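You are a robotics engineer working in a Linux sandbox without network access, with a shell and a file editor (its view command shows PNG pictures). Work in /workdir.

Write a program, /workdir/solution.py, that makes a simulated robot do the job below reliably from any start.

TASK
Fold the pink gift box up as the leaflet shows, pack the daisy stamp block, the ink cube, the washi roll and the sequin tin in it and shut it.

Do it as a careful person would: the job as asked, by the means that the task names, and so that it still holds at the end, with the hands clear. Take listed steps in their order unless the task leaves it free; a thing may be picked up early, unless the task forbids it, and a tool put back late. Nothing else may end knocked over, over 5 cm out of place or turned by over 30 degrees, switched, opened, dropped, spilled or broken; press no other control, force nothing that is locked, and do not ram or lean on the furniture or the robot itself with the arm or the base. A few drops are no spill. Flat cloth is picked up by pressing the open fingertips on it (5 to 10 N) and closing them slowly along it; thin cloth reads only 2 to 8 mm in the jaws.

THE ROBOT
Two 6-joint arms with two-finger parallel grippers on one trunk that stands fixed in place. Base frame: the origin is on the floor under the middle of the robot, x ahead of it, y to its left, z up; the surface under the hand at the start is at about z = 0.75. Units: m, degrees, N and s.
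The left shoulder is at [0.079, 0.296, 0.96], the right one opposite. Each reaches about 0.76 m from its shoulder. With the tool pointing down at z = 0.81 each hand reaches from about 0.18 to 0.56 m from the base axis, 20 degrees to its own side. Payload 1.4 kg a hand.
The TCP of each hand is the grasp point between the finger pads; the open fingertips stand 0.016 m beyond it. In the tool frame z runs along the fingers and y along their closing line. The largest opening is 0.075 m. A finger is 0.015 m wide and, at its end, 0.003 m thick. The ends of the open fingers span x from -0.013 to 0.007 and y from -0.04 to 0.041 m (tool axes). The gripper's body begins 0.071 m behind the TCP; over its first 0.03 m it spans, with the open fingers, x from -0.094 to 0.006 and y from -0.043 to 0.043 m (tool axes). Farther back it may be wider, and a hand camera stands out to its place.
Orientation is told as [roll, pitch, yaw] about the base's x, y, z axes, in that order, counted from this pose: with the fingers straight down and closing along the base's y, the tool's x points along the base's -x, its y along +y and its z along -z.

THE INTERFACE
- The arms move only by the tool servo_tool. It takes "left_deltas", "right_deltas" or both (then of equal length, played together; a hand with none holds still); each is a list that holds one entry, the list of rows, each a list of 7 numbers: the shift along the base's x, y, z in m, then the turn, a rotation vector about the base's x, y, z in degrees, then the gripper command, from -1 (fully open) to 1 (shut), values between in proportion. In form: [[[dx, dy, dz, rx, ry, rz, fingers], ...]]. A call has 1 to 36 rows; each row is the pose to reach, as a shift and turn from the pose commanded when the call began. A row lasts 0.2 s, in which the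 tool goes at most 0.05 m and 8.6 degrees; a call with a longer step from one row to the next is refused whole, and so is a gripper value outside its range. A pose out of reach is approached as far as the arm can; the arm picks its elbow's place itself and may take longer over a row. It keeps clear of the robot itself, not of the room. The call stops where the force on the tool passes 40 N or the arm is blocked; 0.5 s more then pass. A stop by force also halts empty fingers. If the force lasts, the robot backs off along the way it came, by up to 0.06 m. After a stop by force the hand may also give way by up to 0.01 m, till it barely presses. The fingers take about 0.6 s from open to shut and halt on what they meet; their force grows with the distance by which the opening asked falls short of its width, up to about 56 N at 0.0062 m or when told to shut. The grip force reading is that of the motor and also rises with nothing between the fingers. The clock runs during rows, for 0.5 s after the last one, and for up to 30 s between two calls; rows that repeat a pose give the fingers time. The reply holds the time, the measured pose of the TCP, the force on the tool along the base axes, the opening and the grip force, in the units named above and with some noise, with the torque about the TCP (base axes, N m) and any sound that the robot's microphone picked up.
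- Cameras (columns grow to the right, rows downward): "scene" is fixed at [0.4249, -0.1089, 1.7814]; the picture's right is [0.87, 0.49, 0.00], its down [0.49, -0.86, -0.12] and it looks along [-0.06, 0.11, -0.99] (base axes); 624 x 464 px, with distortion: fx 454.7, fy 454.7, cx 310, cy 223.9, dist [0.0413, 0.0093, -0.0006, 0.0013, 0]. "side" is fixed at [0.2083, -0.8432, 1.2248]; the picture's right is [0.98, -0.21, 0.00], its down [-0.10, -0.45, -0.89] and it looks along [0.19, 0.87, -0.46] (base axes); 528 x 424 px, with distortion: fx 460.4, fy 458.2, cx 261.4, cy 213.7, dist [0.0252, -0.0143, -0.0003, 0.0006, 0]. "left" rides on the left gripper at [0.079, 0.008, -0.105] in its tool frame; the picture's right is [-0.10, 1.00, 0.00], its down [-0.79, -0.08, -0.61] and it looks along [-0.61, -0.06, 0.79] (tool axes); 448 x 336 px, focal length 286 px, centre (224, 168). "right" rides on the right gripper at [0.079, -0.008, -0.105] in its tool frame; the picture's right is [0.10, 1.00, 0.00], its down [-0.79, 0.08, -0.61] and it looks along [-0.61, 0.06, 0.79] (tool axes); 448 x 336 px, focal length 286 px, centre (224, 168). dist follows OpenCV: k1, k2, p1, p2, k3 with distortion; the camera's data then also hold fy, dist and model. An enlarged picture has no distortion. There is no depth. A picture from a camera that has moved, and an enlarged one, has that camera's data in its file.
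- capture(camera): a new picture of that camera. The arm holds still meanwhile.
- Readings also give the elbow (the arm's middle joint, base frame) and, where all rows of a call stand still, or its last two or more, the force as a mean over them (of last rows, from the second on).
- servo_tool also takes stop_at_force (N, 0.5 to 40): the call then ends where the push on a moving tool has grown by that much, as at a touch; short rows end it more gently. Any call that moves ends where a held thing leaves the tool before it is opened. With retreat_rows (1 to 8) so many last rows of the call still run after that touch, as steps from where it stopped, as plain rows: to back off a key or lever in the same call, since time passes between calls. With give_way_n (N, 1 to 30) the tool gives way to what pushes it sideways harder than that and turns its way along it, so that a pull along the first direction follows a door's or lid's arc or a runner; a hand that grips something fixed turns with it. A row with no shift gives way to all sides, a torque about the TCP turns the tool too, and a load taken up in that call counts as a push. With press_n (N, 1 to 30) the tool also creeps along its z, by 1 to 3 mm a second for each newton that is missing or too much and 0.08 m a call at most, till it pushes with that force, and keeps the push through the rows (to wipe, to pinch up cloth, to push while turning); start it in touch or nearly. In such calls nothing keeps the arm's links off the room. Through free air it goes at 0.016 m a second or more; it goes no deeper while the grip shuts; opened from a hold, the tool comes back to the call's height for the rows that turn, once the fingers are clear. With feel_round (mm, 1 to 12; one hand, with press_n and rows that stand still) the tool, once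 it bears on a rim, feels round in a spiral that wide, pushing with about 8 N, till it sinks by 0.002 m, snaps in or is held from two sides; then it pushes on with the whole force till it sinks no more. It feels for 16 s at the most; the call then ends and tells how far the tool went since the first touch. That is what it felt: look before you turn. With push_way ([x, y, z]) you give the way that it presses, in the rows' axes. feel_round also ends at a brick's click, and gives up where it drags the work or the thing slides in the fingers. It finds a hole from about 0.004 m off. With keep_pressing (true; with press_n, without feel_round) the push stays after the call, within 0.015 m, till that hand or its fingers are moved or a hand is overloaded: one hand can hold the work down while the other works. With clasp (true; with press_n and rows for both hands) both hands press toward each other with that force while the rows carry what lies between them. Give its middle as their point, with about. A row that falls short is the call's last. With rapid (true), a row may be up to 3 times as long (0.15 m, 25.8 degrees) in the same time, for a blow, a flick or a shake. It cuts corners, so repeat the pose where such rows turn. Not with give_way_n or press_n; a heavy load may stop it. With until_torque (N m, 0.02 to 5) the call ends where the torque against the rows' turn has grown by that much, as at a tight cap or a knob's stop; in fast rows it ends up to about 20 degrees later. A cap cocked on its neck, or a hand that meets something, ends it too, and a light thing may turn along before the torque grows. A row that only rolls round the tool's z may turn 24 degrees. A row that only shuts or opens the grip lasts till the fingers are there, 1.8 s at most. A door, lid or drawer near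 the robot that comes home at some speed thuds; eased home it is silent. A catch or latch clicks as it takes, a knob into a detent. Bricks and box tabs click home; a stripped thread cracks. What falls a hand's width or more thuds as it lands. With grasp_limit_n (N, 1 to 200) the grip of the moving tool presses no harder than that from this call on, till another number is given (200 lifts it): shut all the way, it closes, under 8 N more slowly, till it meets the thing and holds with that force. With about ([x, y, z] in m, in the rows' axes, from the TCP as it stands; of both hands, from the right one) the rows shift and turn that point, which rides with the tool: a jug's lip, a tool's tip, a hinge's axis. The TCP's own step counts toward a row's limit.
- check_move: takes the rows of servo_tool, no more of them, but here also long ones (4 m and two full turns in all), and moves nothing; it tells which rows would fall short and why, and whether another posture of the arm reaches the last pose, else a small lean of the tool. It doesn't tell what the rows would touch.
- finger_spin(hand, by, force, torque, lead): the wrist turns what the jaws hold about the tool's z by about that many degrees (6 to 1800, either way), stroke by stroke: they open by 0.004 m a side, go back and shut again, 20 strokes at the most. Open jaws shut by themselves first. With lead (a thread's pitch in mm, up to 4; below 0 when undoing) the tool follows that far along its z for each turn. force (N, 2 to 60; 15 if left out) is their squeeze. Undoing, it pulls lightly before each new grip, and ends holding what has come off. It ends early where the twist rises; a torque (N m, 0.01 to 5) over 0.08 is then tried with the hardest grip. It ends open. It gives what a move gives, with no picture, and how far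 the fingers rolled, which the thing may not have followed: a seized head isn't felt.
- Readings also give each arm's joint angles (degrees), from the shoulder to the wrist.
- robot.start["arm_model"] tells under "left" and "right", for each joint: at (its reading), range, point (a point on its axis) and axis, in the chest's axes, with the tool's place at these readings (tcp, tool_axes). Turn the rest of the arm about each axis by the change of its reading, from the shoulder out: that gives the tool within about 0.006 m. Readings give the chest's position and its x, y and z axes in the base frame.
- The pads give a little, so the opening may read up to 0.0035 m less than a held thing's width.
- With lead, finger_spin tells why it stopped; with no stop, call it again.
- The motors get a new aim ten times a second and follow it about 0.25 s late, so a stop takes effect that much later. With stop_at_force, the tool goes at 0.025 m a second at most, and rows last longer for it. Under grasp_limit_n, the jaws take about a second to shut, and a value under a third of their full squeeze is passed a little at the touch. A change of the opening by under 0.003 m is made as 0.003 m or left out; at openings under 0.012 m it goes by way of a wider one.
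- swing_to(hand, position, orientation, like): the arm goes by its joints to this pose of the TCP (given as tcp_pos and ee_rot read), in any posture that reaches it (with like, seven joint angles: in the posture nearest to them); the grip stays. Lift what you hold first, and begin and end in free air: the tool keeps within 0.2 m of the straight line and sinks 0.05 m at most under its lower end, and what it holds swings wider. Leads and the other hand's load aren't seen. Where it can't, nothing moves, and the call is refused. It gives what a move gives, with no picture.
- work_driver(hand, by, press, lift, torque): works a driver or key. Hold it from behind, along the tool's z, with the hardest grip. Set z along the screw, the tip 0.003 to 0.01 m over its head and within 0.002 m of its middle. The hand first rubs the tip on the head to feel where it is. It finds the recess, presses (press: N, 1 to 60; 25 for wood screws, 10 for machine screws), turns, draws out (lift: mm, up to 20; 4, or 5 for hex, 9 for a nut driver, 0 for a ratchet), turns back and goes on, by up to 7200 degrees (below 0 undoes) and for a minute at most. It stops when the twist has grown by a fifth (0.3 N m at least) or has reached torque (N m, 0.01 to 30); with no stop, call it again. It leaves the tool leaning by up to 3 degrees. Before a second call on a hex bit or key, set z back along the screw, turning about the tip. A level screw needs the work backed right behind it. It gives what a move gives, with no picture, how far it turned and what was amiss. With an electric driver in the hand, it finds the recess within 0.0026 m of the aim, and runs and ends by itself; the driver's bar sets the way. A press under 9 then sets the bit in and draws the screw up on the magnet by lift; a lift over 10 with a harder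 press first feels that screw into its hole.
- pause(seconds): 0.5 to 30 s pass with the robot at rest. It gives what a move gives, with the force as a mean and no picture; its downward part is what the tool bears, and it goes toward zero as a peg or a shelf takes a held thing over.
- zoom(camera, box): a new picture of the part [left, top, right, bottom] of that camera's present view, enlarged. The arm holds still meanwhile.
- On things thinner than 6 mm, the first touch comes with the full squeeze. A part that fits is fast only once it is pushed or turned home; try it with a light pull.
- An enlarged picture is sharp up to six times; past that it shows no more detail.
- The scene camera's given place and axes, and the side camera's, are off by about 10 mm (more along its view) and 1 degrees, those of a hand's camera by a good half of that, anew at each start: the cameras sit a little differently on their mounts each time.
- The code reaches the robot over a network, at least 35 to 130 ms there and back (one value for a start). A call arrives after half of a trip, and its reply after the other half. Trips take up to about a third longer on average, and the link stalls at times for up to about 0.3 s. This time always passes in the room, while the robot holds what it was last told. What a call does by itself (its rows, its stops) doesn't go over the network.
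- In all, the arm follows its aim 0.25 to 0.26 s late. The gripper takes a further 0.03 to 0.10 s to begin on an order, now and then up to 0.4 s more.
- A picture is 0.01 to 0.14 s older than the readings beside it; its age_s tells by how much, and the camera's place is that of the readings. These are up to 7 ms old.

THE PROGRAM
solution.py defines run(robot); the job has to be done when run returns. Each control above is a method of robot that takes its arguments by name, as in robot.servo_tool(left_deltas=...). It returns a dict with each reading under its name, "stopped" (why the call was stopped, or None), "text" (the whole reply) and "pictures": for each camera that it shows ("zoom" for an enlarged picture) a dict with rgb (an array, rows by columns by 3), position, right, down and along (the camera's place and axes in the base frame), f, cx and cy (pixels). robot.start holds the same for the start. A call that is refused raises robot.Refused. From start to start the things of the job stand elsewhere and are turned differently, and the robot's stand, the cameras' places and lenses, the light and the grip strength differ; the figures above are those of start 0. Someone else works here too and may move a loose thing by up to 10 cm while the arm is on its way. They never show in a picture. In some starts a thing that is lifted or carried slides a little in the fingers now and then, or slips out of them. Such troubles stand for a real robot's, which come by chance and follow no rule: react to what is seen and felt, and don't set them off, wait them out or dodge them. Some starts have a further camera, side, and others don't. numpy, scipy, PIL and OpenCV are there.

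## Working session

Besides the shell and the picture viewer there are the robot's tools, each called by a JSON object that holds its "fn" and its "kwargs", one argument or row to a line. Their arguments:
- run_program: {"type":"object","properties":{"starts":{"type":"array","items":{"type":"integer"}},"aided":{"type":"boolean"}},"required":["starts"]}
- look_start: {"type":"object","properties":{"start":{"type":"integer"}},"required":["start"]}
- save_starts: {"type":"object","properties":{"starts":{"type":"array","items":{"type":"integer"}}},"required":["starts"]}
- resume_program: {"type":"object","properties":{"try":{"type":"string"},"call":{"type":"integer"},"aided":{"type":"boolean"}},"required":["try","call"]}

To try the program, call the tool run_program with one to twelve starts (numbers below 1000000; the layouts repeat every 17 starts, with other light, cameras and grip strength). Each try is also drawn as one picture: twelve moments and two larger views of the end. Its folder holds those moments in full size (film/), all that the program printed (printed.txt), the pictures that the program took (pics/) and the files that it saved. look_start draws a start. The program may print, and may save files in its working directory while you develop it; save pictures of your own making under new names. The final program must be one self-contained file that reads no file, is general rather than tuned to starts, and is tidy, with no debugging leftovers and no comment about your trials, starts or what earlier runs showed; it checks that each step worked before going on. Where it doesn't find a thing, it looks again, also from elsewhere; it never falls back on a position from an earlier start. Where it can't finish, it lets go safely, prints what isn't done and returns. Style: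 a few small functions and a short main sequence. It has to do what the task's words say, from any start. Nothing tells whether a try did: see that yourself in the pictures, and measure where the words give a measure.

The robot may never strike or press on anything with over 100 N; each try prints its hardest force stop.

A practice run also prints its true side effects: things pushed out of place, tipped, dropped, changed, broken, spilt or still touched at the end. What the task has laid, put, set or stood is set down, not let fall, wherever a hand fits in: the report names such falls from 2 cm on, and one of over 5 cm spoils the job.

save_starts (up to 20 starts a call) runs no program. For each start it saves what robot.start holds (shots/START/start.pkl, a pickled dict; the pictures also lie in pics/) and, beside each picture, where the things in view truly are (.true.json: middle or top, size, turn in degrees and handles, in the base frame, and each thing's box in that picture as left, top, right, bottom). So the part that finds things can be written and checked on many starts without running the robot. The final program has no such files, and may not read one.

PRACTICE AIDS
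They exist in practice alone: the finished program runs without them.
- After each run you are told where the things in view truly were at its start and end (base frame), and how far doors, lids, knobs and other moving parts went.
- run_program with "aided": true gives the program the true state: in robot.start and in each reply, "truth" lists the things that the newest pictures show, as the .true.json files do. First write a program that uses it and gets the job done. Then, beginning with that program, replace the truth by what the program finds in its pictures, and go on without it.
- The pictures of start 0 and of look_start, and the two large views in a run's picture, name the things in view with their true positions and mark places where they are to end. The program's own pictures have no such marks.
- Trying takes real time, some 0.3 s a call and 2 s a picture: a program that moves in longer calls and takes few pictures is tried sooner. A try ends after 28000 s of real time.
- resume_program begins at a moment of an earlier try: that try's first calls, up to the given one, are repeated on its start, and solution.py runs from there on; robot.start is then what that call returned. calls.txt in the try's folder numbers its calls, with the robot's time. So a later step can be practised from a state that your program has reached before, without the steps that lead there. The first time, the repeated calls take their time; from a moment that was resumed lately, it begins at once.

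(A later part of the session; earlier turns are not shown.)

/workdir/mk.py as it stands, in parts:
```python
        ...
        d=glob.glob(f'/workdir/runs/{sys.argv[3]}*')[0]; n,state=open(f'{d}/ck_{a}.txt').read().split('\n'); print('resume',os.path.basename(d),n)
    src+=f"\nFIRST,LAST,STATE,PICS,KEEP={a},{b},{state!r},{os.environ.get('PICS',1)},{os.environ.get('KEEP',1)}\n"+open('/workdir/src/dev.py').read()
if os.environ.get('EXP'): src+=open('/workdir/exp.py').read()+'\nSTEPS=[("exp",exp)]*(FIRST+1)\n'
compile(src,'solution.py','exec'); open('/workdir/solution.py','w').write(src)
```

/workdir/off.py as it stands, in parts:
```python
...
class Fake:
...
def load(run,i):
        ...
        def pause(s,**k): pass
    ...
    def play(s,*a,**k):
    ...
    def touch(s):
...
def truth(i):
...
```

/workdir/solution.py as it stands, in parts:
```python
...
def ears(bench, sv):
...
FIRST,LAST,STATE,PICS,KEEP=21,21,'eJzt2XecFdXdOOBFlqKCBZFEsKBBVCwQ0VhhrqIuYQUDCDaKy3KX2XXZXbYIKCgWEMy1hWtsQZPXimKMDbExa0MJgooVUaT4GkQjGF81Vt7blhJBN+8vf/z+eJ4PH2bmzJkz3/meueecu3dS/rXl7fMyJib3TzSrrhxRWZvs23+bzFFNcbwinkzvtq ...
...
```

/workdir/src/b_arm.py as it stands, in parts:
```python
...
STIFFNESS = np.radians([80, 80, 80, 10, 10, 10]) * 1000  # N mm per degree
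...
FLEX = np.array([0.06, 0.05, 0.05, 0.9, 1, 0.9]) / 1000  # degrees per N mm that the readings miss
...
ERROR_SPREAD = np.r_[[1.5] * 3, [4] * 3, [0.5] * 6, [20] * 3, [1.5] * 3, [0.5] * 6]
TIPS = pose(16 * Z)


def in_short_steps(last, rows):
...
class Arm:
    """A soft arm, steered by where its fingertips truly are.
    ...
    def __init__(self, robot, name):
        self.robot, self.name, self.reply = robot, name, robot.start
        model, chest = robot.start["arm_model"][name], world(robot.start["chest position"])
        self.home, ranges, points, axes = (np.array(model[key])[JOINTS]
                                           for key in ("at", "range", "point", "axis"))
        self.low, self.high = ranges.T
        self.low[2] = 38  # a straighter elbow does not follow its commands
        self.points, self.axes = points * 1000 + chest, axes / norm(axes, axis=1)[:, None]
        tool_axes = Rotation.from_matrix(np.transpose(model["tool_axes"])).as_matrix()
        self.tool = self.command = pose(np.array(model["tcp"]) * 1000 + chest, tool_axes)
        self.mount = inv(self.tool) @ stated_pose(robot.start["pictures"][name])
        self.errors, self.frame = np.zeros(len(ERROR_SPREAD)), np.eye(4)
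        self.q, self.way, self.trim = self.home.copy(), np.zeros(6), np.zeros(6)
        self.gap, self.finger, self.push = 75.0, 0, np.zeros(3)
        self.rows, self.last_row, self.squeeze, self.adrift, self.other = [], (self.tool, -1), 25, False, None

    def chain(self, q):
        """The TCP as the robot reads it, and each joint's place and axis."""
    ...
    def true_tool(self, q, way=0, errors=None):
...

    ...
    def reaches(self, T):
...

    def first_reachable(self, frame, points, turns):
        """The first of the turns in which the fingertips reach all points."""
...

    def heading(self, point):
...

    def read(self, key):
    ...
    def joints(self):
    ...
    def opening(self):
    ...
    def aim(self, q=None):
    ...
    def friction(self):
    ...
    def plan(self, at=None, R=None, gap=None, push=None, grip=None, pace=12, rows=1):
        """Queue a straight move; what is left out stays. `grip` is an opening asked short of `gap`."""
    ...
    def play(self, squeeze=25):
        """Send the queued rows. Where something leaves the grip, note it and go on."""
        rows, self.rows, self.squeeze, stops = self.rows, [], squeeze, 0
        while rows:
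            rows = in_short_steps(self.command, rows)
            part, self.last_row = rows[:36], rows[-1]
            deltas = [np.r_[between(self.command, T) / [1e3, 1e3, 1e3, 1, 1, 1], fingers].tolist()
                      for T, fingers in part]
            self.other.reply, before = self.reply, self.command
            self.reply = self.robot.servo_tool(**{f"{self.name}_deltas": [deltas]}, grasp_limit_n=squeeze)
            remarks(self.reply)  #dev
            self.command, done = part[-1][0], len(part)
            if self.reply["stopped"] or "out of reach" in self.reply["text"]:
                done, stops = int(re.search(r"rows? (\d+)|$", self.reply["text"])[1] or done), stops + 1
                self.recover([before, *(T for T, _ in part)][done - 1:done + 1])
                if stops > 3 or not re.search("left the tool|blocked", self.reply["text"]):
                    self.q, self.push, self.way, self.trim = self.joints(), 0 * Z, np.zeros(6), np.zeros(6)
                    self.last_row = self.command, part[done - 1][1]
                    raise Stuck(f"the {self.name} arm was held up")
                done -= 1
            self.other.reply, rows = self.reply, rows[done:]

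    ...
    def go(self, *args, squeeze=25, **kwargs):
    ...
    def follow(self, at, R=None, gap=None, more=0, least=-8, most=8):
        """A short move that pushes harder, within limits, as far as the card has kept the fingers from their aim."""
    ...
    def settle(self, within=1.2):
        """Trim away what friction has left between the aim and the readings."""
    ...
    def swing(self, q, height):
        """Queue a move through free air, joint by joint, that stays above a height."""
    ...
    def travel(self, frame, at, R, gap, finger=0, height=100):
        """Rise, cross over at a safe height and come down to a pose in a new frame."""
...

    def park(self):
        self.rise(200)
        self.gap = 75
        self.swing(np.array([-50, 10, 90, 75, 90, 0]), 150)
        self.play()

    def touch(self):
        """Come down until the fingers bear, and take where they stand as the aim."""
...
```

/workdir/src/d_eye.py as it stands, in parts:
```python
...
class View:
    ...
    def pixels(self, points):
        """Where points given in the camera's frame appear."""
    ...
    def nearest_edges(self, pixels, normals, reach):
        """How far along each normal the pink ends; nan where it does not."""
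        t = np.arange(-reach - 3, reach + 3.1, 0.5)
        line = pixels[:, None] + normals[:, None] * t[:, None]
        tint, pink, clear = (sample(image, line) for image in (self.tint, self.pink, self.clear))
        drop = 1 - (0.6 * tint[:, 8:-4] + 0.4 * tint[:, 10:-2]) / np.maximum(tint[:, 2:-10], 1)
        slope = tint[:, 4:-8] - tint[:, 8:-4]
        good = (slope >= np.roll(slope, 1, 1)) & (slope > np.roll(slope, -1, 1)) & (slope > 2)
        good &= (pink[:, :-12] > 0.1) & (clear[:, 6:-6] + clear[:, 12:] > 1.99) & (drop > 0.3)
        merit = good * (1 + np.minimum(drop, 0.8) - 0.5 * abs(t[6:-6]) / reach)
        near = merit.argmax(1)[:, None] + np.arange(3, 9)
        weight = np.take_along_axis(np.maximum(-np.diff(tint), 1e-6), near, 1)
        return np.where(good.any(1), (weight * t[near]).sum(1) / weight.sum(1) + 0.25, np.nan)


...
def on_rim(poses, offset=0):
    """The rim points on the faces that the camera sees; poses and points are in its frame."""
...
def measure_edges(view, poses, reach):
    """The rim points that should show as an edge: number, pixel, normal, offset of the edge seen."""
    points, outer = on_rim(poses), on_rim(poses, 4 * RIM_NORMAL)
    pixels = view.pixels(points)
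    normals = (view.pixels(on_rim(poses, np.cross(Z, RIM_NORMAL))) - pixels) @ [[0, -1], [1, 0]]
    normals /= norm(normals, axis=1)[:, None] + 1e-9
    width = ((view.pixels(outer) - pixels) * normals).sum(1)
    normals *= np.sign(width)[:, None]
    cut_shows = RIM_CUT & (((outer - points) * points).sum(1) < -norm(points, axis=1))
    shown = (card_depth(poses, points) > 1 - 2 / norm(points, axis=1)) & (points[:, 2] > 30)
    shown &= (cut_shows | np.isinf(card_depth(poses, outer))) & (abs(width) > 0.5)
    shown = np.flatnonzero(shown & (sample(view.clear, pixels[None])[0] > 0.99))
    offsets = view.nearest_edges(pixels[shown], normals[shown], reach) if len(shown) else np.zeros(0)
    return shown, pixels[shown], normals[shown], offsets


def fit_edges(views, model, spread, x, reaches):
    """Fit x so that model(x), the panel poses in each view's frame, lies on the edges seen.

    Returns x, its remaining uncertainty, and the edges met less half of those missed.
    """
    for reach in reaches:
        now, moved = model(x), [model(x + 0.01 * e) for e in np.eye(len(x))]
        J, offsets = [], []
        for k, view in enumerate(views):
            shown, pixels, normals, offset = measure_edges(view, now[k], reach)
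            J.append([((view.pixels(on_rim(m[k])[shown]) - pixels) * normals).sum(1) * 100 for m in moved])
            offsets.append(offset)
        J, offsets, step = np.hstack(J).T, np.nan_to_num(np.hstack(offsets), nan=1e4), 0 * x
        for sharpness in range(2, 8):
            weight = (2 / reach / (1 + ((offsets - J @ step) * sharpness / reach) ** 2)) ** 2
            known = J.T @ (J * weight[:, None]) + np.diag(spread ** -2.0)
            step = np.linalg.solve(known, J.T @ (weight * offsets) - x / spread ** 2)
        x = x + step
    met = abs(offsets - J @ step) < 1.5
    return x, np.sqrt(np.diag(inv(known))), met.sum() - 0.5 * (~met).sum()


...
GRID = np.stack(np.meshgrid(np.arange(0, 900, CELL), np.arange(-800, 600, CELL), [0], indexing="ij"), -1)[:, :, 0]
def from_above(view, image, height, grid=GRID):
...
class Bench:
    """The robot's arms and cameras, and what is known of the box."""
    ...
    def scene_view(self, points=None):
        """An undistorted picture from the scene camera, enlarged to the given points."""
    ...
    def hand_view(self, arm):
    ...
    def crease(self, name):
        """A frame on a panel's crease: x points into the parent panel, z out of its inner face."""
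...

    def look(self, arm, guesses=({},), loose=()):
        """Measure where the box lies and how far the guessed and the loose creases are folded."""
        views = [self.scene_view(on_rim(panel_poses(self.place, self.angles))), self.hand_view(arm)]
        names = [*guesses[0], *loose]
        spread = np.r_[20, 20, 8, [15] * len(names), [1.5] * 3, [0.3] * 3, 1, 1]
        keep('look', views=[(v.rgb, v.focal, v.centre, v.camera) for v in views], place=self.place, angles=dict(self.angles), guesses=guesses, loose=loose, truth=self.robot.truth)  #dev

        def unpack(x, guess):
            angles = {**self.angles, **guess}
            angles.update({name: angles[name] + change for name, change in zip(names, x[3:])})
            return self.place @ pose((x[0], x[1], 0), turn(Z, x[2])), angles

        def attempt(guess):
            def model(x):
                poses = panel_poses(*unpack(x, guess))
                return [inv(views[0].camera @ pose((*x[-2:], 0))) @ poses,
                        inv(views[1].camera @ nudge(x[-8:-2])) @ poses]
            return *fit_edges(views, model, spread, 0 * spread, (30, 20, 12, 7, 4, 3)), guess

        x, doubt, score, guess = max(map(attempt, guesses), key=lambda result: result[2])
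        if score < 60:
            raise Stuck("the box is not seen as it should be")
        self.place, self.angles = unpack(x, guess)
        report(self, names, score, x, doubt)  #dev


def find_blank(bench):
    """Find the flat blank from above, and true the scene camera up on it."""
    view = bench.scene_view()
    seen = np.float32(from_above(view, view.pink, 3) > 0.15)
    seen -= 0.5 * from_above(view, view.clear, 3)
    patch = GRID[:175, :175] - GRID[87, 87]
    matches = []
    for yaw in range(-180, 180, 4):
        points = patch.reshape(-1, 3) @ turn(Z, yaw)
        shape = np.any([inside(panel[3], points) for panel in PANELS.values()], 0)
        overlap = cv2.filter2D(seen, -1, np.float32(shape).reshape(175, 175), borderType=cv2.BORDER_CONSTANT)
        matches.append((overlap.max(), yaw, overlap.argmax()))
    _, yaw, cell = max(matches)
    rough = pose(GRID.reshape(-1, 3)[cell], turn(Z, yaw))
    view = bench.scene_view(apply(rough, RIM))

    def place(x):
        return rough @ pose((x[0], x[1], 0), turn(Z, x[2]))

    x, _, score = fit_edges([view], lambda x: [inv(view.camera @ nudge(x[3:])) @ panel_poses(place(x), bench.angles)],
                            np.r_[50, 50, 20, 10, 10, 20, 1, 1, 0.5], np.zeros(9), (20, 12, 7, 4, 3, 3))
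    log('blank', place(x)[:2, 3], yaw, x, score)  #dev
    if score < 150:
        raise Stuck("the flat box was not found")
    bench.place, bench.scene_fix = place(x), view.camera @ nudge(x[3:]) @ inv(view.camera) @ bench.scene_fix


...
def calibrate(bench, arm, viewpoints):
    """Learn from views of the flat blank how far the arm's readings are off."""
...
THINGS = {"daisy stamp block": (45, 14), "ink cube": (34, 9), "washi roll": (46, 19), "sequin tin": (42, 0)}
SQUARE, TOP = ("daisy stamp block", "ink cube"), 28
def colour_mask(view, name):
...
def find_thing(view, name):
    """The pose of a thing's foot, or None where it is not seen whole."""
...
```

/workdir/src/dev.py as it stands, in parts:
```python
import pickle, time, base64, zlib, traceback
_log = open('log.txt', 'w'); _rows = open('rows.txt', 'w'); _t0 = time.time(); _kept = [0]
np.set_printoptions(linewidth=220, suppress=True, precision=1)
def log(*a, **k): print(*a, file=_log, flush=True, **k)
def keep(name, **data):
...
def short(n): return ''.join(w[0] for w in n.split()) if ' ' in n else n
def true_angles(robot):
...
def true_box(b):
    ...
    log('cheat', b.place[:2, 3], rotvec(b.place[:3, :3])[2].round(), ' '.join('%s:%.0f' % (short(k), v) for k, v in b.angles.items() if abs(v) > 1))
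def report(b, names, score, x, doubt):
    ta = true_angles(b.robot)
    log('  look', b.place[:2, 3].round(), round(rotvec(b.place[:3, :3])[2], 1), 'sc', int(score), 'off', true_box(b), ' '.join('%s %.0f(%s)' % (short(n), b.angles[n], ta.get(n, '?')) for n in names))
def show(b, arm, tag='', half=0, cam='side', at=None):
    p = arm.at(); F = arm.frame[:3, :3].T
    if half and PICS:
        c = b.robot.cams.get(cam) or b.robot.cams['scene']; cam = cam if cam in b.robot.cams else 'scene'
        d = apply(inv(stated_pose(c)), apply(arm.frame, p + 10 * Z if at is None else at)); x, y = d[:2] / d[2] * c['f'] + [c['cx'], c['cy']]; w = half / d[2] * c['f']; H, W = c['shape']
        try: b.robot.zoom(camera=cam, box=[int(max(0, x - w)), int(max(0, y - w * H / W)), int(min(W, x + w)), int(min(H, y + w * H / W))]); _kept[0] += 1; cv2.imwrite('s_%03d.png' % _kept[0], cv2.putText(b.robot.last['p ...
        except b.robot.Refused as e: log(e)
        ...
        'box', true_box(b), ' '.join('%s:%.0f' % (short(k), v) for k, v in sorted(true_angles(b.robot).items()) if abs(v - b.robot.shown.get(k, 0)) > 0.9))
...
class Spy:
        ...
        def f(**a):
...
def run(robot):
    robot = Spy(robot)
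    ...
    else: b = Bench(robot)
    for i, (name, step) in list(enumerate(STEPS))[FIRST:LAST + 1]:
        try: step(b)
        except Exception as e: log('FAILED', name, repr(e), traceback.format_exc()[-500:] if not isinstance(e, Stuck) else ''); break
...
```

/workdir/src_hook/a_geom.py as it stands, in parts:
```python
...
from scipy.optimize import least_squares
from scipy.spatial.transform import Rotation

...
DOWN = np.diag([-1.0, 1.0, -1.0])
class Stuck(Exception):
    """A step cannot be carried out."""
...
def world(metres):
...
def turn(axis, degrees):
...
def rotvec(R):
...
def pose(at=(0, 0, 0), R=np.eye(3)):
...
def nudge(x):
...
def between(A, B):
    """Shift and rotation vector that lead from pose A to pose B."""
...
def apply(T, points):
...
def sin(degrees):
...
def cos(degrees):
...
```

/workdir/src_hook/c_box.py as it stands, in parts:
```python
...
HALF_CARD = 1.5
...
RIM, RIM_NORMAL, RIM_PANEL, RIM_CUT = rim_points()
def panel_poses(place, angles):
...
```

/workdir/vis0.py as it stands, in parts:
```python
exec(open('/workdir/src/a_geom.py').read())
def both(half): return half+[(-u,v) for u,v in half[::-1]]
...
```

```bash
cd /workdir && cp -r src src_v1 && cat > src/e_steps.py <<'E'


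# ---------------------------------------------------------------- getting ready

def reaching(heading, out=25):
    """The hand leans out along a heading and closes across it."""
    return turn(Z, heading) @ turn(Y, -out) @ DOWN


def viewpoint(arm, target, out=10, sideways=0, spin=0, height=100):
    """A pose of the hand from which its camera looks at a point."""
    for more in range(0, 50, 5):
        R = turn(Z, arm.heading(target)) @ turn(Y, -out - more) @ turn(X, sideways) @ turn(Z, spin) @ DOWN
        camera, sight = R @ (82, 0, -122) + height * Z, R @ (-0.5, 0, 0.87)
        at = target - camera + sight * camera[2] / sight[2] + height * Z
        if at[0] > 230 and arm.reaches(pose(at, R)):
            return at, R


def peer(arm, target, height=100):
    found = viewpoint(arm, target, height=height)
    if found:
        arm.travel(np.eye(4), *found, 75, height=height)
    return arm


def prepare(bench):
    """Find the blank and the free part of the table, and true up both arms."""
    bench.left.park()
    bench.right.park()
    find_blank(bench)
    find_room(bench)
    true_box(bench)  #dev
    leans = [(10, 0, 0), (15, -20, 50), (20, 0, 90), (5, 25, 40), (-10, 0, 0), (15, 20, -50), (20, 0, -90), (5, -25, -40)]
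    for arm, targets in ((bench.right, (-130, 60, 90)), (bench.left, (100, 130))):
        poses = [viewpoint(arm, apply(bench.place, y * Y), *angles) for y, angles in zip(targets * 4, leans)]
        calibrate(bench, arm, filter(None, poses))
        arm.park()


def hold(bench, arm, at, R, gap, force=27):
    """Press the card to the table with the fingertips."""
    arm.travel(bench.place, (*at, 10), R, gap)
    arm.touch()
    arm.go(push=-force * Z)
    show(bench, arm, 'hold')  #dev


def drag(bench, arm, goal):
    """Slide the flat blank under both fingertips."""
    at = -60 * Y
    R = arm.first_reachable(bench.place, [at, at + 60 * Z], (reaching(0, out) for out in range(0, 40, 5)))
    hold(bench, arm, at[:2], R, 75, 8)
    way = apply(inv(goal) @ bench.place, at) - at
    arm.frame = goal
    arm.go(at + 3 * Z, R, push=-8 * Z - 2 * way / max(norm(way), 20), pace=6)
    show(bench, arm, 'dragged')  #dev
    arm.plan(push=0 * Z).go(at + 80 * Z)


def carry(bench, arm, goal):
    """Slide the box by its near side wall."""
    at = np.array([-96.5, -20, 25])
    R = arm.first_reachable(bench.place, [at, at + 55 * Z], (turn(Y, -out) @ turn(Z, 90) @ DOWN for out in range(0, 30, 5)))
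    arm.travel(bench.place, at, R, 45, height=80)
    arm.settle(2)
    arm.go(gap=3, grip=0, squeeze=20)
    arm.frame = goal
    arm.go(at, R, grip=0, pace=8, squeeze=20)
    arm.plan(gap=45).plan(at + 35 * Z).go(at + 55 * Z, gap=75)


def move_box(bench, x, y, yaw, support=60, room=()):
    """Bring the box as near to a handy place as the table's edge, the leaflet and the board allow.

    `support` is how much table its middle needs toward the robot; `room` lists points that the fingers need.
    """
    R = turn(Z, yaw)
    outline = np.vstack([on_rim(panel_poses(np.eye(4), bench.angles))[:, :2], *room]) @ R[:2, :2].T
    x = max(min(x, bench.far - outline[:, 0].max()), bench.edge + support)
    while cdist(outline + (x, y), bench.board).min() < 14:
        y -= 5
    goal = pose((x, y, 0), R)
    log('goal', round(x), y, yaw)  #dev

    def there():
        off = between(bench.place, goal)
        return norm(off[:3]) < 12 and abs(off[5]) < 3.5

    def slide():
        (carry if bench.angles["near side"] > 70 else drag)(bench, bench.right, goal)
        bench.place = goal
        bench.look(bench.right)

    until(bench, there, slide, "the box could not be slid into reach", 5)


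def until(bench, done, attempt, complaint, tries=3):
    """Repeat an attempt till its result is seen; after a mishap let go and look afresh."""
    for _ in range(tries):
        if done():
            return
        try:
            attempt()
        except Stuck:
            log('MISHAP', complaint, traceback.format_exc()[-300:])  #dev
            bench.let_go()
            bench.look(peer(bench.right, bench.place[:3, 3], 130))
    if not done():
        raise Stuck(complaint)


# ---------------------------------------------------------------- folding with one hand

def stand(arm, crease, foot, along, R, finger, sidestep):
    """Stand one fingertip on the card beside a crease, the other one beyond the panel's edge."""
    arm.travel(crease, (foot - sidestep, along, 10), R, 75, finger, height=70)
    arm.go((foot, along, 10), pace=6)
    arm.settle()
    arm.touch()
    return arm.at()[0]


def step_off(arm, foot, along, R):
    arm.go(gap=75, push=-8 * Z)
    arm.plan(push=0 * Z).plan((foot - 5, along, 62), R).go((5, along, 75))


def stroke(bench, name, length, along, spin, roll=40, over=None):
    """Clamp a panel between its edge and a fingertip on its parent, and roll the hand to raise it."""
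    def tilted(degrees):
        return turn(Y, degrees) @ turn(Z, spin) @ DOWN

    def span(tilt):
        rise = min(length * sin(angle) + foot * sin(tilt), 0.98 * length)
        return foot * cos(tilt) + np.sqrt(length ** 2 - rise ** 2)

    arm, angle, inner = bench.right, bench.angles[name], -np.sign(spin)
    flat = angle < 10
    foot = min(70 - length * cos(angle) - HALF_CARD * sin(angle), 0.75 * length)
    foot = stand(arm, bench.crease(name), foot, along, tilted(-2.8 if flat else 2), inner, 0 if flat else 20)
    if flat:
        arm.finger = 0.3 * inner
        arm.go(push=-22 * Z)
        arm.go(grip=span(0) - 16, rows=4, squeeze=15)
        arm.q, arm.gap, arm.finger = arm.joints(), arm.opening(), inner
    else:
        arm.plan(push=-22 * Z).go(gap=span(0))
    show(bench, arm, 'clamp')  #dev
    for tilt in np.linspace(0, roll, 11)[1:]:
        arm.plan(R=tilted(tilt), gap=span(tilt), grip=span(tilt) - 8)
    arm.play(squeeze=15)
    show(bench, arm, 'roll')  #dev
    if over and angle > 35:
        gap = foot * sin(over) / sin(over - roll)
        arm.go(gap=gap, grip=gap, rows=6, squeeze=20)
        show(bench, arm, 'shut')  #dev
        bench.robot.pause(seconds=12)
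    step_off(arm, foot, along, tilted(0))


def lay_over(bench, name, length, along, spin, over):
    """Stand one finger clear of a raised panel, lay the panel over with the other and let the crease set."""
    def across(degrees):
        x = foot * (1 + 0.63 * cos(degrees)) + np.interp(degrees, (125, 150), (1.5, 4))
        z = foot * 0.63 * sin(degrees) - HALF_CARD * (1 + cos(degrees))
        return dict(R=turn(Y, np.degrees(np.arctan2(z, x))) @ turn(Z, spin) @ DOWN, gap=min(75, np.hypot(x, z)))

    arm, angle, upright = bench.right, bench.angles[name], turn(Y, 6) @ turn(Z, spin) @ DOWN
    foot = stand(arm, bench.crease(name), min(57, 70 - length * cos(angle)), along, upright, -np.sign(spin), 15)
    arm.plan(push=-27 * Z)
    for degrees in np.linspace(angle - 5, over, 14):
        arm.plan(**across(degrees))
    arm.play(squeeze=20)
    show(bench, arm, 'over %d' % over)  #dev
    bench.robot.pause(seconds=15)
    step_off(arm, foot - 5, along, upright)


def fold_up(bench, name, length, along, spin, least, over):
    """Work a panel up till it stays at the least angle; card springs back, so it is bent further than that."""
    overs = iter(range(over, 360, 6))

    def attempt():
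        if bench.angles[name] > length + 8:
            lay_over(bench, name, length, along, spin, min(next(overs), 170))
        else:
            stroke(bench, name, length, along, spin, over=160 if "side" in name else None)
        bench.look(bench.right, name)

    until(bench, lambda: bench.angles[name] > least, attempt, f"the {name} would not stand up", 9)


def fold_sides(bench):
    move_box(bench, 385, min(-220, bench.place[1, 3]), -4, support=105, room=[(155, 60)])
    fold_up(bench, "near side", 48, -30, 90, 84.5, 155)
    fold_up(bench, "far side", 48, 30, -90, 84.5, 155)


def fold_lid_flaps(bench):
    move_box(bench, 385, -200, 0, support=100, room=[(150, -225)])
    fold_up(bench, "near wing", 39.7, -225, -90, 89, 161)
    fold_up(bench, "far wing", 39.7, 225, 90, 89, 161)
    fold_up(bench, "flap", 39, 15, -90, 63, 120)


# ---------------------------------------------------------------- folding with both hands

def sweep_ear(bench, arm, sx, sy):
    """Sweep an ear round with one finger and pinch it toward its side wall."""
    out, inward, reach, over = sy * Y, -sx * X, 42, 145
    hinge = np.array([96.5 * sx, 89.3 * sy, 16])
    start = hinge + reach * out - 30 * inward
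    R = arm.first_reachable(bench.place, [start - 12 * inward + 50 * Z, hinge + reach * (0.3 * inward - 0.8 * out)],
                            (turn(Y, -lean) @ turn(Z, spin * sy) @ turn(Y, 21) @ DOWN
                             for lean in range(0, 40, 4) for spin in range(90, 60, -5)))
    arm.travel(bench.place, start - abs(R[0, 2]) * 25 * inward, R, 12, sx * sy, height=85)
    arm.settle(2)
    show(bench, arm, 'ear %s' % rotvec(R @ DOWN).round())  #dev
    for angle in np.linspace(0, over, 11):
        tip = hinge + reach * (cos(angle - 2) * out + sin(angle - 2) * inward)
        backing = hinge + 32 * Z - 20 * out - np.interp(angle, (120, over), (22, 3)) * inward
        arm.plan(tip, gap=abs((tip - backing) @ R[:, 1]),
                 push=1.5 * (cos(min(angle, 90)) * inward - sin(angle) * out), pace=8)
    arm.play()
    show(bench, arm, 'swept')  #dev
    bench.robot.pause(seconds=10)
    arm.plan(hinge + 5 * out + 45 * inward, gap=70, push=0 * Z).go(hinge + 25 * out + 45 * inward + 60 * Z, gap=75)


def fold_ear(bench, name):
    """The hand at that end folds an ear in while the other one holds the blank down."""
    sx, sy = (1 if word in name else -1 for word in ("far", "front"))
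    arm, holder = (bench.left, bench.right)[::sy]

    def attempt():
        if not holder.push.any():
            arm.park()
            hold(bench, holder, (15, -118 * sy), turn(X, 20 * sy) @ turn(Z, 90 * sy) @ DOWN, 60)
            bench.look(holder)
        sweep_ear(bench, arm, sx, sy)
        bench.angles[name] = 86
        bench.look(arm, name)

    until(bench, lambda: bench.angles[name] > 72, attempt, f"the {name} would not stay in")


def fold_ears(bench):
    for end, x, room in (("back", 395, (150, -131)), ("front", 375, (150, 140))):
        move_box(bench, x, -215, -12, room=[room, (-20, 225)])
        fold_ear(bench, f"near {end} ear")
        fold_ear(bench, f"far {end} ear")
        bench.let_go()


def toward(degrees):
    return cos(degrees) * Y + sin(degrees) * Z


def lean(degrees):
    """The hand closes along the box and leans toward its front."""
    return turn(X, -degrees) @ turn(Y, -22) @ DOWN


def roll_over(arm):
    """With a finger under the inner wall, raise the front wall and roll the inner wall over the ears."""
    hinge = np.array([-20, 86.5, HALF_CARD])
    arm.travel(arm.other.frame, hinge + (0, 114, 6), lean(50), 0, -1)
    arm.settle()
    arm.go(hinge + (0, 78, 6), pace=6)
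    show(None, arm, 'under')  #dev
    least, before = (-1.5, -6, -16), 0 * Z
    for front in range(0, 91, 9):
        at = hinge + 48.2 * toward(front) + 30 * toward(front + 35) + 4 * toward(front - 55)
        push = 2.5 * toward(front + 100)
        arm.follow(at, None, np.interp(front, (45, 90), (0, 50)), push - before, least, (1.5, 1, 5))
        before = push
        if front % 45 == 0: show(None, arm, front)  #dev
    for over in range(133, 246, 8):
        at = hinge + 48.2 * Z + 6.6 * toward(min(over, 185)) + 30 * toward(over) + 3 * toward(over - 90)
        tilt = np.interp(over, (115, 150, 185, 245), (50, 45, 33, 0))
        gap = (89 + np.interp(over, (115, 150, 185), (15, 6, 0)) - at[1]) / cos(tilt)
        push = -3.5 * Y - np.interp(over, (115, 180, 200, 245), (2, 5, 8, 4)) * Z
        arm.follow(at, lean(tilt), gap, push - before, least, (1.5, -2.5, 0))
        before = push
        if over in (149, 181, 213, 245): show(None, arm, (over, (arm.push @ arm.frame[:3, :3]).round().astype(int).tolist()))  #dev


def click_tabs(bench, arm):
    """Pinch the double wall at its foot till the tabs click into their slots."""
    arm.finger, arm.q = 1, arm.joints()
    arm.go(push=0 * Z, grip=arm.gap)
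    arm.go((-20, 88, 27), gap=28)
    for squeeze in (35, 25, 45):
        arm.go((-20, 88, 10), push=-10 * Z, pace=4)
        arm.go(gap=10, push=-3 * Z, grip=0, rows=10, squeeze=squeeze)
        arm.go(grip=0, rows=20, squeeze=squeeze)
        show(bench, arm, 'squeezed')  #dev
        arm.go(gap=14, push=0 * Z, rows=8)
        show(bench, arm, 'eased')  #dev
        if arm.clicked:
            break
    arm.finger = 0
    arm.go((-20, 83, 12), gap=44)


def fold_front(bench):
    def lift_edge():
        bench.left.park()
        stroke(bench, "top", 51.8, -25, 90, roll=48)
        bench.right.park()
        bench.look(peer(bench.left, apply(bench.place, 150 * Y)), "top")

    def attempt():
        until(bench, lambda: bench.angles["top"] > 13, lift_edge, "the inner wall's edge would not lift", 4)
        hold(bench, bench.right, (-20, -40), turn(X, 22) @ DOWN, 4)
        roll_over(bench.left)
        click_tabs(bench, bench.left)
        bench.let_go()
        bench.angles.update({"front": 90, "top": 82, "inner": 97, "near side": 90, "far side": 90,
                             "near front ear": 90, "far front ear": 90})
        bench.look(peer(bench.left, apply(bench.place, 50 * Y)), "front")

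    until(bench, lambda: bench.left.clicked and bench.angles["front"] > 84, attempt, "the front wall did not lock", 1)


def on_lid(back, lid, along, under=0):
    """A point of the lid, so far along from its hinge and under its middle plane."""
    out = 180 - back - lid
    return HALF_CARD * Z - 86.5 * Y + 48.2 * toward(180 - back) + along * toward(out) + under * toward(out - 90)


def raise_back(bench):
    """Lift the lid by its flap, so that the back wall's crease takes a set."""
    arm = bench.right

    def grip(back, depth=20):
        flap = bench.angles["flap"]
        return on_lid(back, 0, 162.8 + depth * cos(flap), depth * sin(flap)), lean(flap + 0.72 * back - 78)

    def attempt():
        first = bench.angles["back"]
        arm.travel(bench.place, *grip(first, 70), 34)
        hold(bench, bench.left, (0, 30), lean(22), 4)
        arm.go(*grip(first))
        arm.settle(2)
        arm.go(gap=3, grip=0, rows=4, squeeze=20)
        for back in np.linspace(first, 84, 9):
            arm.plan(*grip(back), push=1.2 * toward(90 - back), grip=0)
        arm.go(grip=0, rows=45, squeeze=20)
        show(bench, arm, 'up')  #dev
        for back in (75, 65, 55, 46):
            arm.plan(*grip(back), push=0 * Z, grip=0)
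        arm.play(squeeze=20)
        arm.plan(gap=30).plan(*grip(46, 60)).go(grip(46, 60)[0] + 60 * Z)
        bench.angles["back"] = 35
        bench.let_go()
        bench.look(peer(bench.left, bench.place[:3, 3]), "back")

    move_box(bench, 380, -150, 0)
    until(bench, lambda: bench.angles["back"] > 22, attempt, "the back wall would not come up")


# ---------------------------------------------------------------- packing

GENTLE = 14  # squeeze on the things that are packed
SPOTS = dict(zip(THINGS, ((-38, -30), (40, -25), (-38, 26), (42, 26))))


def locate(bench, name):
    """Look for a thing from above, again with the arm out of the way, then from the hand."""
    def views():
        yield bench.scene_view()
        bench.left.park()
        yield bench.scene_view()
        for target in np.linspace((*bench.board.mean(0), 0), bench.place[:3, 3], 3):
            yield bench.hand_view(peer(bench.left, target, 170))

    for view in views():
        thing = find_thing(view, name)
        if thing is not None:
            return thing
    raise Stuck(f"the {name} was not found")


def pick(bench, name, thing):
    """Take a thing in the left hand; tell whether it is held."""
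    arm, width = bench.left, THINGS[name][0]

    def grasp(thing):
        at = thing[:3, 3] + 10 * Z
        headings = rotvec(thing[:3, :3])[2] + np.arange(-180, 180, 90 if name in SQUARE else 10)
        headings = headings[np.argsort(abs(headings - arm.heading(at) + 10))]
        return at, arm.first_reachable(np.eye(4), [at, at + 60 * Z],
                                       (reaching(heading, out) for out in (25, 35) for heading in headings))

    at, R = grasp(thing)
    arm.travel(np.eye(4), at + 58 * Z - 10 * R[:, 2], R, 75)
    thing = find_thing(bench.hand_view(arm), name)
    log(name, at, thing is not None and thing[:3, 3], [apply(bench.to_mine, world(t['centre'])) for t in bench.robot.truth if t['name'] == name])  #dev
    if thing is None or norm(thing[:2, 3] - at[:2]) > 25:
        return False
    at, R = grasp(thing)
    arm.plan(at + 35 * Z, R, min(75, width + 28)).go(at, pace=8)
    if arm.at()[2] > at[2] + 4:
        return False
    arm.go(gap=width, grip=0, rows=3, squeeze=GENTLE)
    show(bench, arm, 'took')  #dev
    return abs(arm.opening() - width) < 8


def pack(bench, name, spot):
    """Carry a thing low over the table and the front wall, and set it down in the box."""
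    arm = bench.left
    R = arm.first_reachable(bench.place, [(*spot, 7), (*spot, 70)],
                            (reaching(heading, out) for out in (25, 31, 37) for heading in (-90, -75, -60)))
    for _ in range(8):
        if pick(bench, name, locate(bench, name)):
            arm.frame = bench.place
            start = arm.aim()[:3, 3]
            for at, turned, push in ((start * (1, 1, 0) + 68 * Z, None, 0), ((*spot, 68), R, 0), ((*spot, 16), R, 0), ((*spot, 5), R, 1)):
                if arm.opening() > 15:
                    arm.go(at, turned, push=-push * Z, grip=0, pace=18 - 14 * push, squeeze=GENTLE)
            if arm.opening() > 15:
                show(bench, arm, 'down')  #dev
                arm.plan(gap=arm.opening() + 12, push=0 * Z, rows=3).go((*spot, 80))
                return
        arm.go(gap=arm.opening() + 12)
    raise Stuck(f"the {name} is not in the box")


def pack_things(bench):
    for name, spot in SPOTS.items():
        pack(bench, name, spot)


# ---------------------------------------------------------------- shutting

def hooked(tilt):
    """One finger leans on the front wall's inner edge, its tip in the box: place, turn, opening."""
    return np.array([0, 78.4, 51.2]) - 10 * toward(90 - tilt), lean(tilt), (14 + 10 * sin(tilt)) / cos(tilt)


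def lower_lid(arm, lid, force):
    arm.follow(on_lid(90, lid, 100, -2), lean(lid / 3 - 55), least=(0, -1, -force), most=(0, 4, 0))
    if lid in (30, 60, 70, 76, 84): show(None, arm, lid)  #dev
    if arm.at()[2] - arm.aim()[2, 3] > 12:
        raise Stuck("the lid is caught")


def shut_lid(bench):
    left, right = bench.left, bench.right

    def attempt():
        bench.look(peer(left, bench.place[:3, 3]), "back")
        left.travel(bench.place, (0, 82, 62), lean(45), 40, -1)
        left.settle()
        left.touch()
        left.go(push=-12 * Z)
        show(bench, left, 'hold')  #dev
        first = bench.angles["back"]
        right.travel(bench.place, on_lid(first, 0, 190, -20), lean(-55), 0, 1, height=230)
        right.plan(on_lid(first, 0, 150, -8))
        for back in np.linspace(first, 90, 7):
            right.plan(on_lid(back, 0, np.interp(back, (34, 65, 90), (150, 135, 100)), -2), push=toward(90 - back))
        right.go(push=2 * Y)
        for lid in range(6, 61, 6):
            lower_lid(right, lid, 7)
        left.go(push=0 * Z)
        left.go(*hooked(50), pace=5)
        show(bench, left, 'horn')  #dev
        for lid in (64, 67, 70):
            lower_lid(right, lid, 1)
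        for tilt in (42, 34, 26, 20):
            left.go(*hooked(tilt), pace=6)
        show(bench, left, 'levered')  #dev
        for lid, tilt in ((73, 22), (76, 25), (79, 28), (82, 31), (84, 34)):
            left.go(*hooked(tilt))
            lower_lid(right, lid, 5)
        left.plan(gap=40).go(hooked(34)[0] + 70 * toward(56), pace=6)
        right.go(on_lid(90, 91, 100, -4), push=-4 * Z, pace=4)
        show(bench, right, 'pressed')  #dev
        bench.robot.pause(seconds=15)
        bench.angles.update(back=89, lid=91, flap=88)
        bench.let_go()
        bench.look(peer(left, apply(bench.place, 50 * Y)), "lid")

    until(bench, lambda: bench.angles["lid"] > 87, attempt, "the lid does not stay shut", 1)


STEPS = [prepare, fold_sides, fold_ears, fold_front, fold_lid_flaps, raise_back, pack_things, shut_lid]
E
python3 - <<'E'
s=open('src/a_geom.py').read()
s=s.replace("from scipy.spatial.transform","from scipy.spatial.distance import cdist\nfrom scipy.spatial.transform")
open('src/a_geom.py','w').write(s)
s=open('src/b_arm.py').read()
s=s.replace("self.gap, self.finger, self.push = 75.0, 0, np.zeros(3)","self.gap, self.finger, self.push, self.clicked = 75.0, 0, np.zeros(3), False")
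s=s.replace("            self.command, done = part[-1][0], len(part)\n","            self.command, done = part[-1][0], len(part)\n            self.clicked |= \"click\" in self.reply[\"text\"]\n")
s=s.replace('''    def park(self):
        self.rise(200)
        self.gap = 75
        self.swing(np.array([-50, 10, 90, 75, 90, 0]), 150)
        self.play()
''','''    def park(self):
        if abs(self.q - PARKED).max() > 1:
            self.plan(push=0 * Z).rise(200)
            self.gap = 75
            self.swing(PARKED, 180)
            self.play()
''')
s=s.replace("TIPS = pose(16 * Z)\n","TIPS = pose(16 * Z)\nPARKED = np.array([-50, 10, 90, 75, 90, 0])\n")
open('src/b_arm.py','w').write(s)
s=open('src/d_eye.py').read()
a=s.index("    def look("); b=s.index("def find_blank")
s=s[:a]+'''    def look(self, arm, name=None):
        """Measure where the box lies and how far one crease is folded."""
        views = [self.scene_view(on_rim(panel_poses(self.place, self.angles))), self.hand_view(arm)]
        names = [name] if name else []
        spread = np.r_[20, 20, 8, [15] * len(names), [1.5] * 3, [0.3] * 3, 1, 1]
        keep('look', views=[(cv2.imencode('.jpg', v.rgb, [1, 97])[1].ravel(), v.focal, v.centre, v.camera) for v in views], place=self.place, angles=dict(self.angles), name=name, truth=self.robot.truth, to_mine=getattr(self, 'to_mine', None), arm=arm.name)  #dev

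        def unpack(x, guess):
            angles = {**self.angles, **{name: guess + change for name, change in zip(names, x[3:])}}
            return self.place @ pose((x[0], x[1], 0), turn(Z, x[2])), angles

        def attempt(guess):
            def model(x):
                poses = panel_poses(*unpack(x, guess))
                return [inv(views[0].camera @ pose((*x[-2:], 0))) @ poses,
                        inv(views[1].camera @ nudge(x[-8:-2])) @ poses]
            return *fit_edges(views, model, spread, 0 * spread, (30, 20, 12, 7, 4, 3)), guess

        x, doubt, score, guess = max(map(attempt, range(0, 106, 10) if name else [0]), key=lambda result: result[2])
        self.place, self.angles = unpack(x, guess)
        report(self, names, score, x, doubt)  #dev
        if score < 0:
            raise Stuck("the box is not seen as it should be")

    def let_go(self):
        for arm in self.left, self.right:
            arm.park()


'''+s[b:]
s=s.replace('''        return np.where(good.any(1), (weight * t[near]).sum(1) / weight.sum(1) + 0.25, np.nan)''','''        offsets = np.where(good.any(1), (weight * t[near]).sum(1) / weight.sum(1) + 0.25, 1e4)
        return np.where(good.any(1) | (pink[:, len(t) // 2] > 0.1), offsets, np.nan)''')
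s=s.replace('"""How far along each normal the pink ends; nan where it does not."""','"""How far along each normal the pink ends: very far where it goes on, nan where there is none."""')
s=s.replace('''            J.append([((view.pixels(on_rim(m[k])[shown]) - pixels) * normals).sum(1) * 100 for m in moved])
            offsets.append(offset)
        J, offsets, step = np.hstack(J).T, np.nan_to_num(np.hstack(offsets), nan=1e4), 0 * x''','''            J.append([((view.pixels(on_rim(m[k])[shown]) - pixels) * normals).sum(1) * 100 for m in moved])
            offsets.append(offset)
        J, offsets, step = np.hstack(J).T, np.hstack(offsets), 0 * x''')
s=s.replace('''    return shown, pixels[shown], normals[shown], offsets
''','''    shown = shown[~np.isnan(offsets)]
    return shown, pixels[shown], normals[shown], offsets[~np.isnan(offsets)]
''')
s+='''

def find_room(bench):
    """Find the table's near edge and the board. Away from the robot, the table is free as far as the blank lies."""
    view, (x, y) = bench.scene_view(), bench.place[:2, 3]
    shade = np.log(from_above(view, np.float32(view.rgb[..., 1]), 0) + 10)[:, abs(GRID[0, :, 1] - y) < 350]
    steps, places = np.median(abs(shade[2:] - shade[:-2]), axis=1), GRID[1:-1, 0, 0]
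    steps *= (x - 300 < places) & (places < x - 155)
    bench.edge = places[steps > 0.5 * steps.max()].max()
    bench.far = apply(bench.place, RIM)[:, 0].max()
    wood = np.uint8(cv2.blur(from_above(view, colour_mask(view, "board"), 8), (3, 3)) > 0.4)
    near = (GRID[..., 0] > bench.edge) & (norm(GRID - apply(bench.place, 300 * Y), axis=2) < 400)
    _, parts, stats, _ = cv2.connectedComponentsWithStats(wood * near)
    if len(stats) < 2:
        raise Stuck("the board with the things was not found")
    bench.board = GRID[parts == 1 + stats[1:, cv2.CC_STAT_AREA].argmax()][:, :2]
    log('room', bench.edge, round(bench.far), len(bench.board), bench.board.mean(0), bench.board[bench.board[:, 1].argmin()])  #dev
'''
open('src/d_eye.py','w').write(s)
s=open('src/dev.py').read()
s=s.replace("for i, (name, step) in list(enumerate(STEPS))[FIRST:LAST + 1]:\n","_B[:] = [b]\n    for i, step in list(enumerate(STEPS))[FIRST:LAST + 1]:\n        name = step.__name__\n")
s=s.replace("_kept = [0]","_kept = [0]; _B = []",1)
s=s.replace("    p = arm.at(); F =","    b = _B[0]; p = arm.at(); F =")
a=s.index("def report"); b=s.index("def show")
s=s[:a]+'''def report(b, names, score, x, doubt):
    ta = true_angles(b.robot); off = true_box(b)
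    log('  look#%d' % _kept[0], b.place[:2, 3].round(), round(rotvec(b.place[:3, :3])[2], 1), 'sc', int(score), 'off', off, ' '.join('%s %.0f(%s)' % (short(n), b.angles[n], ta.get(n, '?')) for n in names))
    if CHEAT and off is not None:
        if norm(off[:2]) > 6 or abs(off[3]) > 3: log('WRONG place'); b.place = b.place @ pose((*off[:2], 0), turn(Z, off[3]))
        for n in names:
            if abs(ta.get(n, b.angles[n]) - b.angles[n]) > (3 if b.angles[n] > 60 or ta.get(n, 0) > 60 else 7): log('WRONG', n); b.angles[n] = ta[n]
'''+s[b:]
open('src/dev.py','w').write(s)
s=open('mk.py').read()
s=s.replace("FIRST,LAST,STATE,PICS,KEEP=","CHEAT={os.environ.get('CHEAT',0)}\\nFIRST,LAST,STATE,PICS,KEEP=").replace('[("exp",exp)]','[exp]')
open('mk.py','w').write(s)
E
python3 - <<'E'
exec(open('off.py').read())
r=Fake(0)
for n in ('left','right'):
    a=Arm(r,n); print(n,a.low,a.high,a.chain(PARKED)[0][:3,3], a.points[0])
E
```

```text
left [-148.  -88.   38.  -88.    2. -118.] [173. 118. 175.  88. 178. 118.] [249.4 525.9 243.2] [ 60.  300.2 169. ]
right [-148.  -88.   38.  -88.    2. -118.] [173. 118. 175.  88. 178. 118.] [ 249.4 -525.5  243.2] [  60.  -299.8  169. ]
```

```bash
cd /workdir && cat > dryall.py <<'E'
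exec(open('/workdir/off.py').read())
import sys, traceback
EDGES={8:150,3:350,**dict.fromkeys((0,1,2,6,7,9,15),200),**dict.fromkeys((4,10,12,13),250),**dict.fromkeys((5,11,14,16),300)}
def hand_points(gap):
    P=[]
    for s in (1,-1):
        for h,t in ((0,2.5),(26,7),(50,15),(75,22)):
            P+=[(x,s*(gap/2+t),16-h) for x in (6.5,-5.5-0.87*h)]
        P+=[(x,s*43,16-h) for x in (6,-97) for h in (78,103)]+[(x,s*35,16-h) for x in (-10,-80) for h in (150,200)]
        P+=[(x,s*20,16-h) for x in (70,100) for h in (108,157)]
    return np.array(P)
def dry_layout(i,steps=None,edge=None,verbose=False):
    r=Fake(i); b=Bench(r); t=truth(i); bx=t['pink gift box']
    b.place=pose(world(bx['centre'])*[1,1,0],turn(Z,bx['yaw']-180)); b.edge=EDGES[i]; b.far=apply(b.place,RIM)[:,0].max()
    c=np.mean([world(t[n]['centre']) for n in THINGS],0); yaw=t['daisy stamp block']['yaw']-4
    b.board=apply(pose(c,turn(Z,yaw)),[(x,y,0) for x in range(-75,76,5) for y in range(-90,91,5)])[:,:2]
    class R:
        def pause(s,**k): pass
    b.robot=R(); notes={}
    def where():
        return '/'.join(f.name for f in traceback.extract_stack() if f.name in 'drag carry stroke lay_over sweep_ear hold roll_over click_tabs peer pick'.split() or f.name in [s.__name__ for s in STEPS])+':'+cur[0]
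    cur=['']
    def note(kind,v):
        if v>0: k=(where(),kind); notes[k]=max(notes.get(k,0),round(v))
    def queue(s,q,grip=None):
        QUEUE(s,q,grip); H=hand_points(s.gap); C=apply(s.rows[-1][0],H); P=apply(s.true_tool(q),H)
        note('platform',np.minimum(150-C[:,0],160-C[:,2]).max())
        note('leaflet',(P[:,0]-0.75*P[:,2]-(b.edge+372)).max())
        if 'pack' not in where(): note('board',np.minimum(8-cdist(P[:,:2],b.board).min(1),12-P[:,2]).max())
        lead=s.friction()*s.way+s.load()*(1/STIFFNESS+FLEX); note('limit',np.maximum(q+lead-s.high,s.low-q-lead).max()-2)
    def plan(s,at=None,R=None,*a,**k):
        first=s.aim(); PLAN(s,at,R,*a,**k); note('ik',norm(between(s.aim(),pose(first[:3,3] if at is None else at, first[:3,:3] if R is None else R))*[1,1,1,2,2,2])-2); return s
    def play(s,*a,**k): s.rows=[]
    def touch(s):
        p=s.aim()[:3,3]; p[2]=3 if p[2]<30 else 51; s.go(p)
    Arm.queue,Arm.plan,Arm.play,Arm.touch=queue,plan,play,touch; Arm.joints=lambda s:s.q+FLEX*s.load(); Arm.opening=lambda s:s.gap
    def look(s,arm,name=None):
        if name:
            a=s.angles[name]; seq=[24,43,79,87] if 'side' in name else [32,61,96] if 'wing' in name else {'flap':[28,57,70],'top':[17]}.get(name,[a])
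            s.angles[name]=min([x for x in seq if x>a]+[seq[-1]])
        else: places.append((*s.place[:2,3].round().astype(int).tolist(),round(rotvec(s.place[:3,:3])[2])))
    Bench.look=look; places=[]; b.left.clicked=True
    G=globals(); thing=lambda name: pose(world(t[name]['centre'])*[1,1,0],turn(Z,t[name]['yaw']))
    G['locate']=lambda b,name: thing(name); G['find_thing']=lambda v,name: thing(name); Bench.hand_view=lambda s,a:None
    for fn in ('fold_up','fold_ear','pack'):
        def wrap(b,name,*a,fn=fn): cur[0]=name; ORIG[fn](b,name,*a); cur[0]=''
        G[fn]=wrap
    b.left.park(); b.right.park()
    for st in STEPS[1:]:
        try: st(b)
        except Stuck as e: notes[(st.__name__,cur[0],str(e))]=1
    print(i,'edge',b.edge,places); [print('     ',*k,v) for k,v in notes.items()]
QUEUE,PLAN=Arm.queue,Arm.plan; ORIG={k:globals()[k] for k in ('fold_up','fold_ear','pack')}
E
time python3 - <<'E'
exec(open('dryall.py').read())
for i in (9,8,3,11,4,16): dry_layout(i)
E
```

```text
9 edge 200 [(385, -220, -4), (395, -215, -12), (395, -215, -12), (371, -215, -12), (371, -215, -12), (385, -200, 0), (380, -150, 0)]
      fold_ears/hold:near back ear ik 0
8 edge 150 [(354, -228, -4), (385, -245, -12), (385, -245, -12), (337, -225, -12), (337, -225, -12), (363, -200, 0), (380, -150, 0)]
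      fold_sides/stroke:near side platform 1
      fold_ears/hold:near back ear ik 6
3 edge 350 [(455, -225, -4), (410, -235, -12), (410, -235, -12), (410, -235, -12), (450, -200, 0), (410, -150, 0)]
      fold_sides/stroke:near side ik 6
      fold_sides/lay_over:near side ik 6
      fold_sides/stroke:far side ik 8
      fold_ears/hold:near back ear ik 10
      fold_front/roll_over: ik 4
      fold_lid_flaps/stroke:near wing ik 9
      fold_lid_flaps/lay_over:near wing ik 8
      fold_lid_flaps/stroke:far wing ik 8
      fold_lid_flaps/lay_over:far wing ik 2
11 edge 300 [(405, -300, -4), (395, -235, -12), (395, -235, -12), (375, -220, -12), (375, -220, -12), (400, -200, 0), (380, -150, 0)]
      fold_ears/hold:near back ear ik 6
4 edge 250 [(385, -220, -4), (395, -215, -12), (395, -215, -12), (375, -220, -12), (375, -220, -12), (385, -200, 0), (380, -150, 0)]
      fold_ears/hold:near back ear ik 0
16 edge 300 [(405, -231, -4), (395, -215, -12), (395, -215, -12), (375, -215, -12), (375, -215, -12), (400, -200, 0), (380, -150, 0)]
      fold_ears/hold:near back ear ik 0
real	0m59.807s
user	0m59.867s
sys	0m0.072s
```

```bash
cd /workdir && python3 - <<'E'
s=open('src/e_steps.py').read()
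s=s.replace('''def hold(bench, arm, at, R, gap, force=27):
    """Press the card to the table with the fingertips."""
    arm.travel(bench.place, (*at, 10), R, gap)
''','''def hold(bench, arm, at, R, gap, force=27):
    """Press the card to the table with the fingertips, leaning out further where the reach is short."""
    axis = turn(Z, arm.heading(bench.place[:3, 3])) @ Y @ bench.place[:3, :3]
    R = arm.first_reachable(bench.place, [(*at, -8), (*at, 60)], (turn(axis, -out) @ R for out in range(0, 40, 4)))
    arm.travel(bench.place, (*at, 10), R, gap)
''')
s=s.replace('''    R = arm.first_reachable(bench.place, [at, at + 60 * Z], (reaching(0, out) for out in range(0, 40, 5)))
    hold(bench, arm, at[:2], R, 75, 8)
''','''    hold(bench, arm, at[:2], turn(Z, arm.heading(bench.place[:3, 3]) - rotvec(bench.place[:3, :3])[2]) @ DOWN, 75, 8)
    R = arm.aim()[:3, :3]
''')
s=s.replace("move_box(bench, 385, -200, 0, support=100","move_box(bench, 380, -150, 0, support=100")
open('src/e_steps.py','w').write(s)
exec(open('dryall.py').read())
for i in (8,3,11,2): dry_layout(i)
E
CHEAT=1 PICS=0 ./mk.py 0 7
```

```text
8 edge 150 [(354, -228, -4), (385, -245, -12), (385, -245, -12), (337, -225, -12), (337, -225, -12), (363, -150, 0), (380, -150, 0)]
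      fold_sides/stroke:near side platform 1
3 edge 350 [(455, -225, -4), (410, -235, -12), (410, -235, -12), (410, -235, -12), (450, -150, 0), (410, -150, 0)]
      fold_sides/stroke:near side ik 6
      fold_sides/lay_over:near side ik 6
      fold_sides/stroke:far side ik 8
      fold_front/roll_over: ik 4
      fold_lid_flaps/stroke:near wing ik 7
      fold_lid_flaps/lay_over:near wing ik 5
      fold_lid_flaps/stroke:far wing ik 7
11 edge 300 [(405, -300, -4), (395, -235, -12), (395, -235, -12), (375, -220, -12), (375, -220, -12), (400, -150, 0), (380, -150, 0)]
2 edge 200 [(385, -220, -4), (395, -215, -12), (395, -215, -12), (375, -215, -12), (375, -215, -12), (380, -150, 0)]
```

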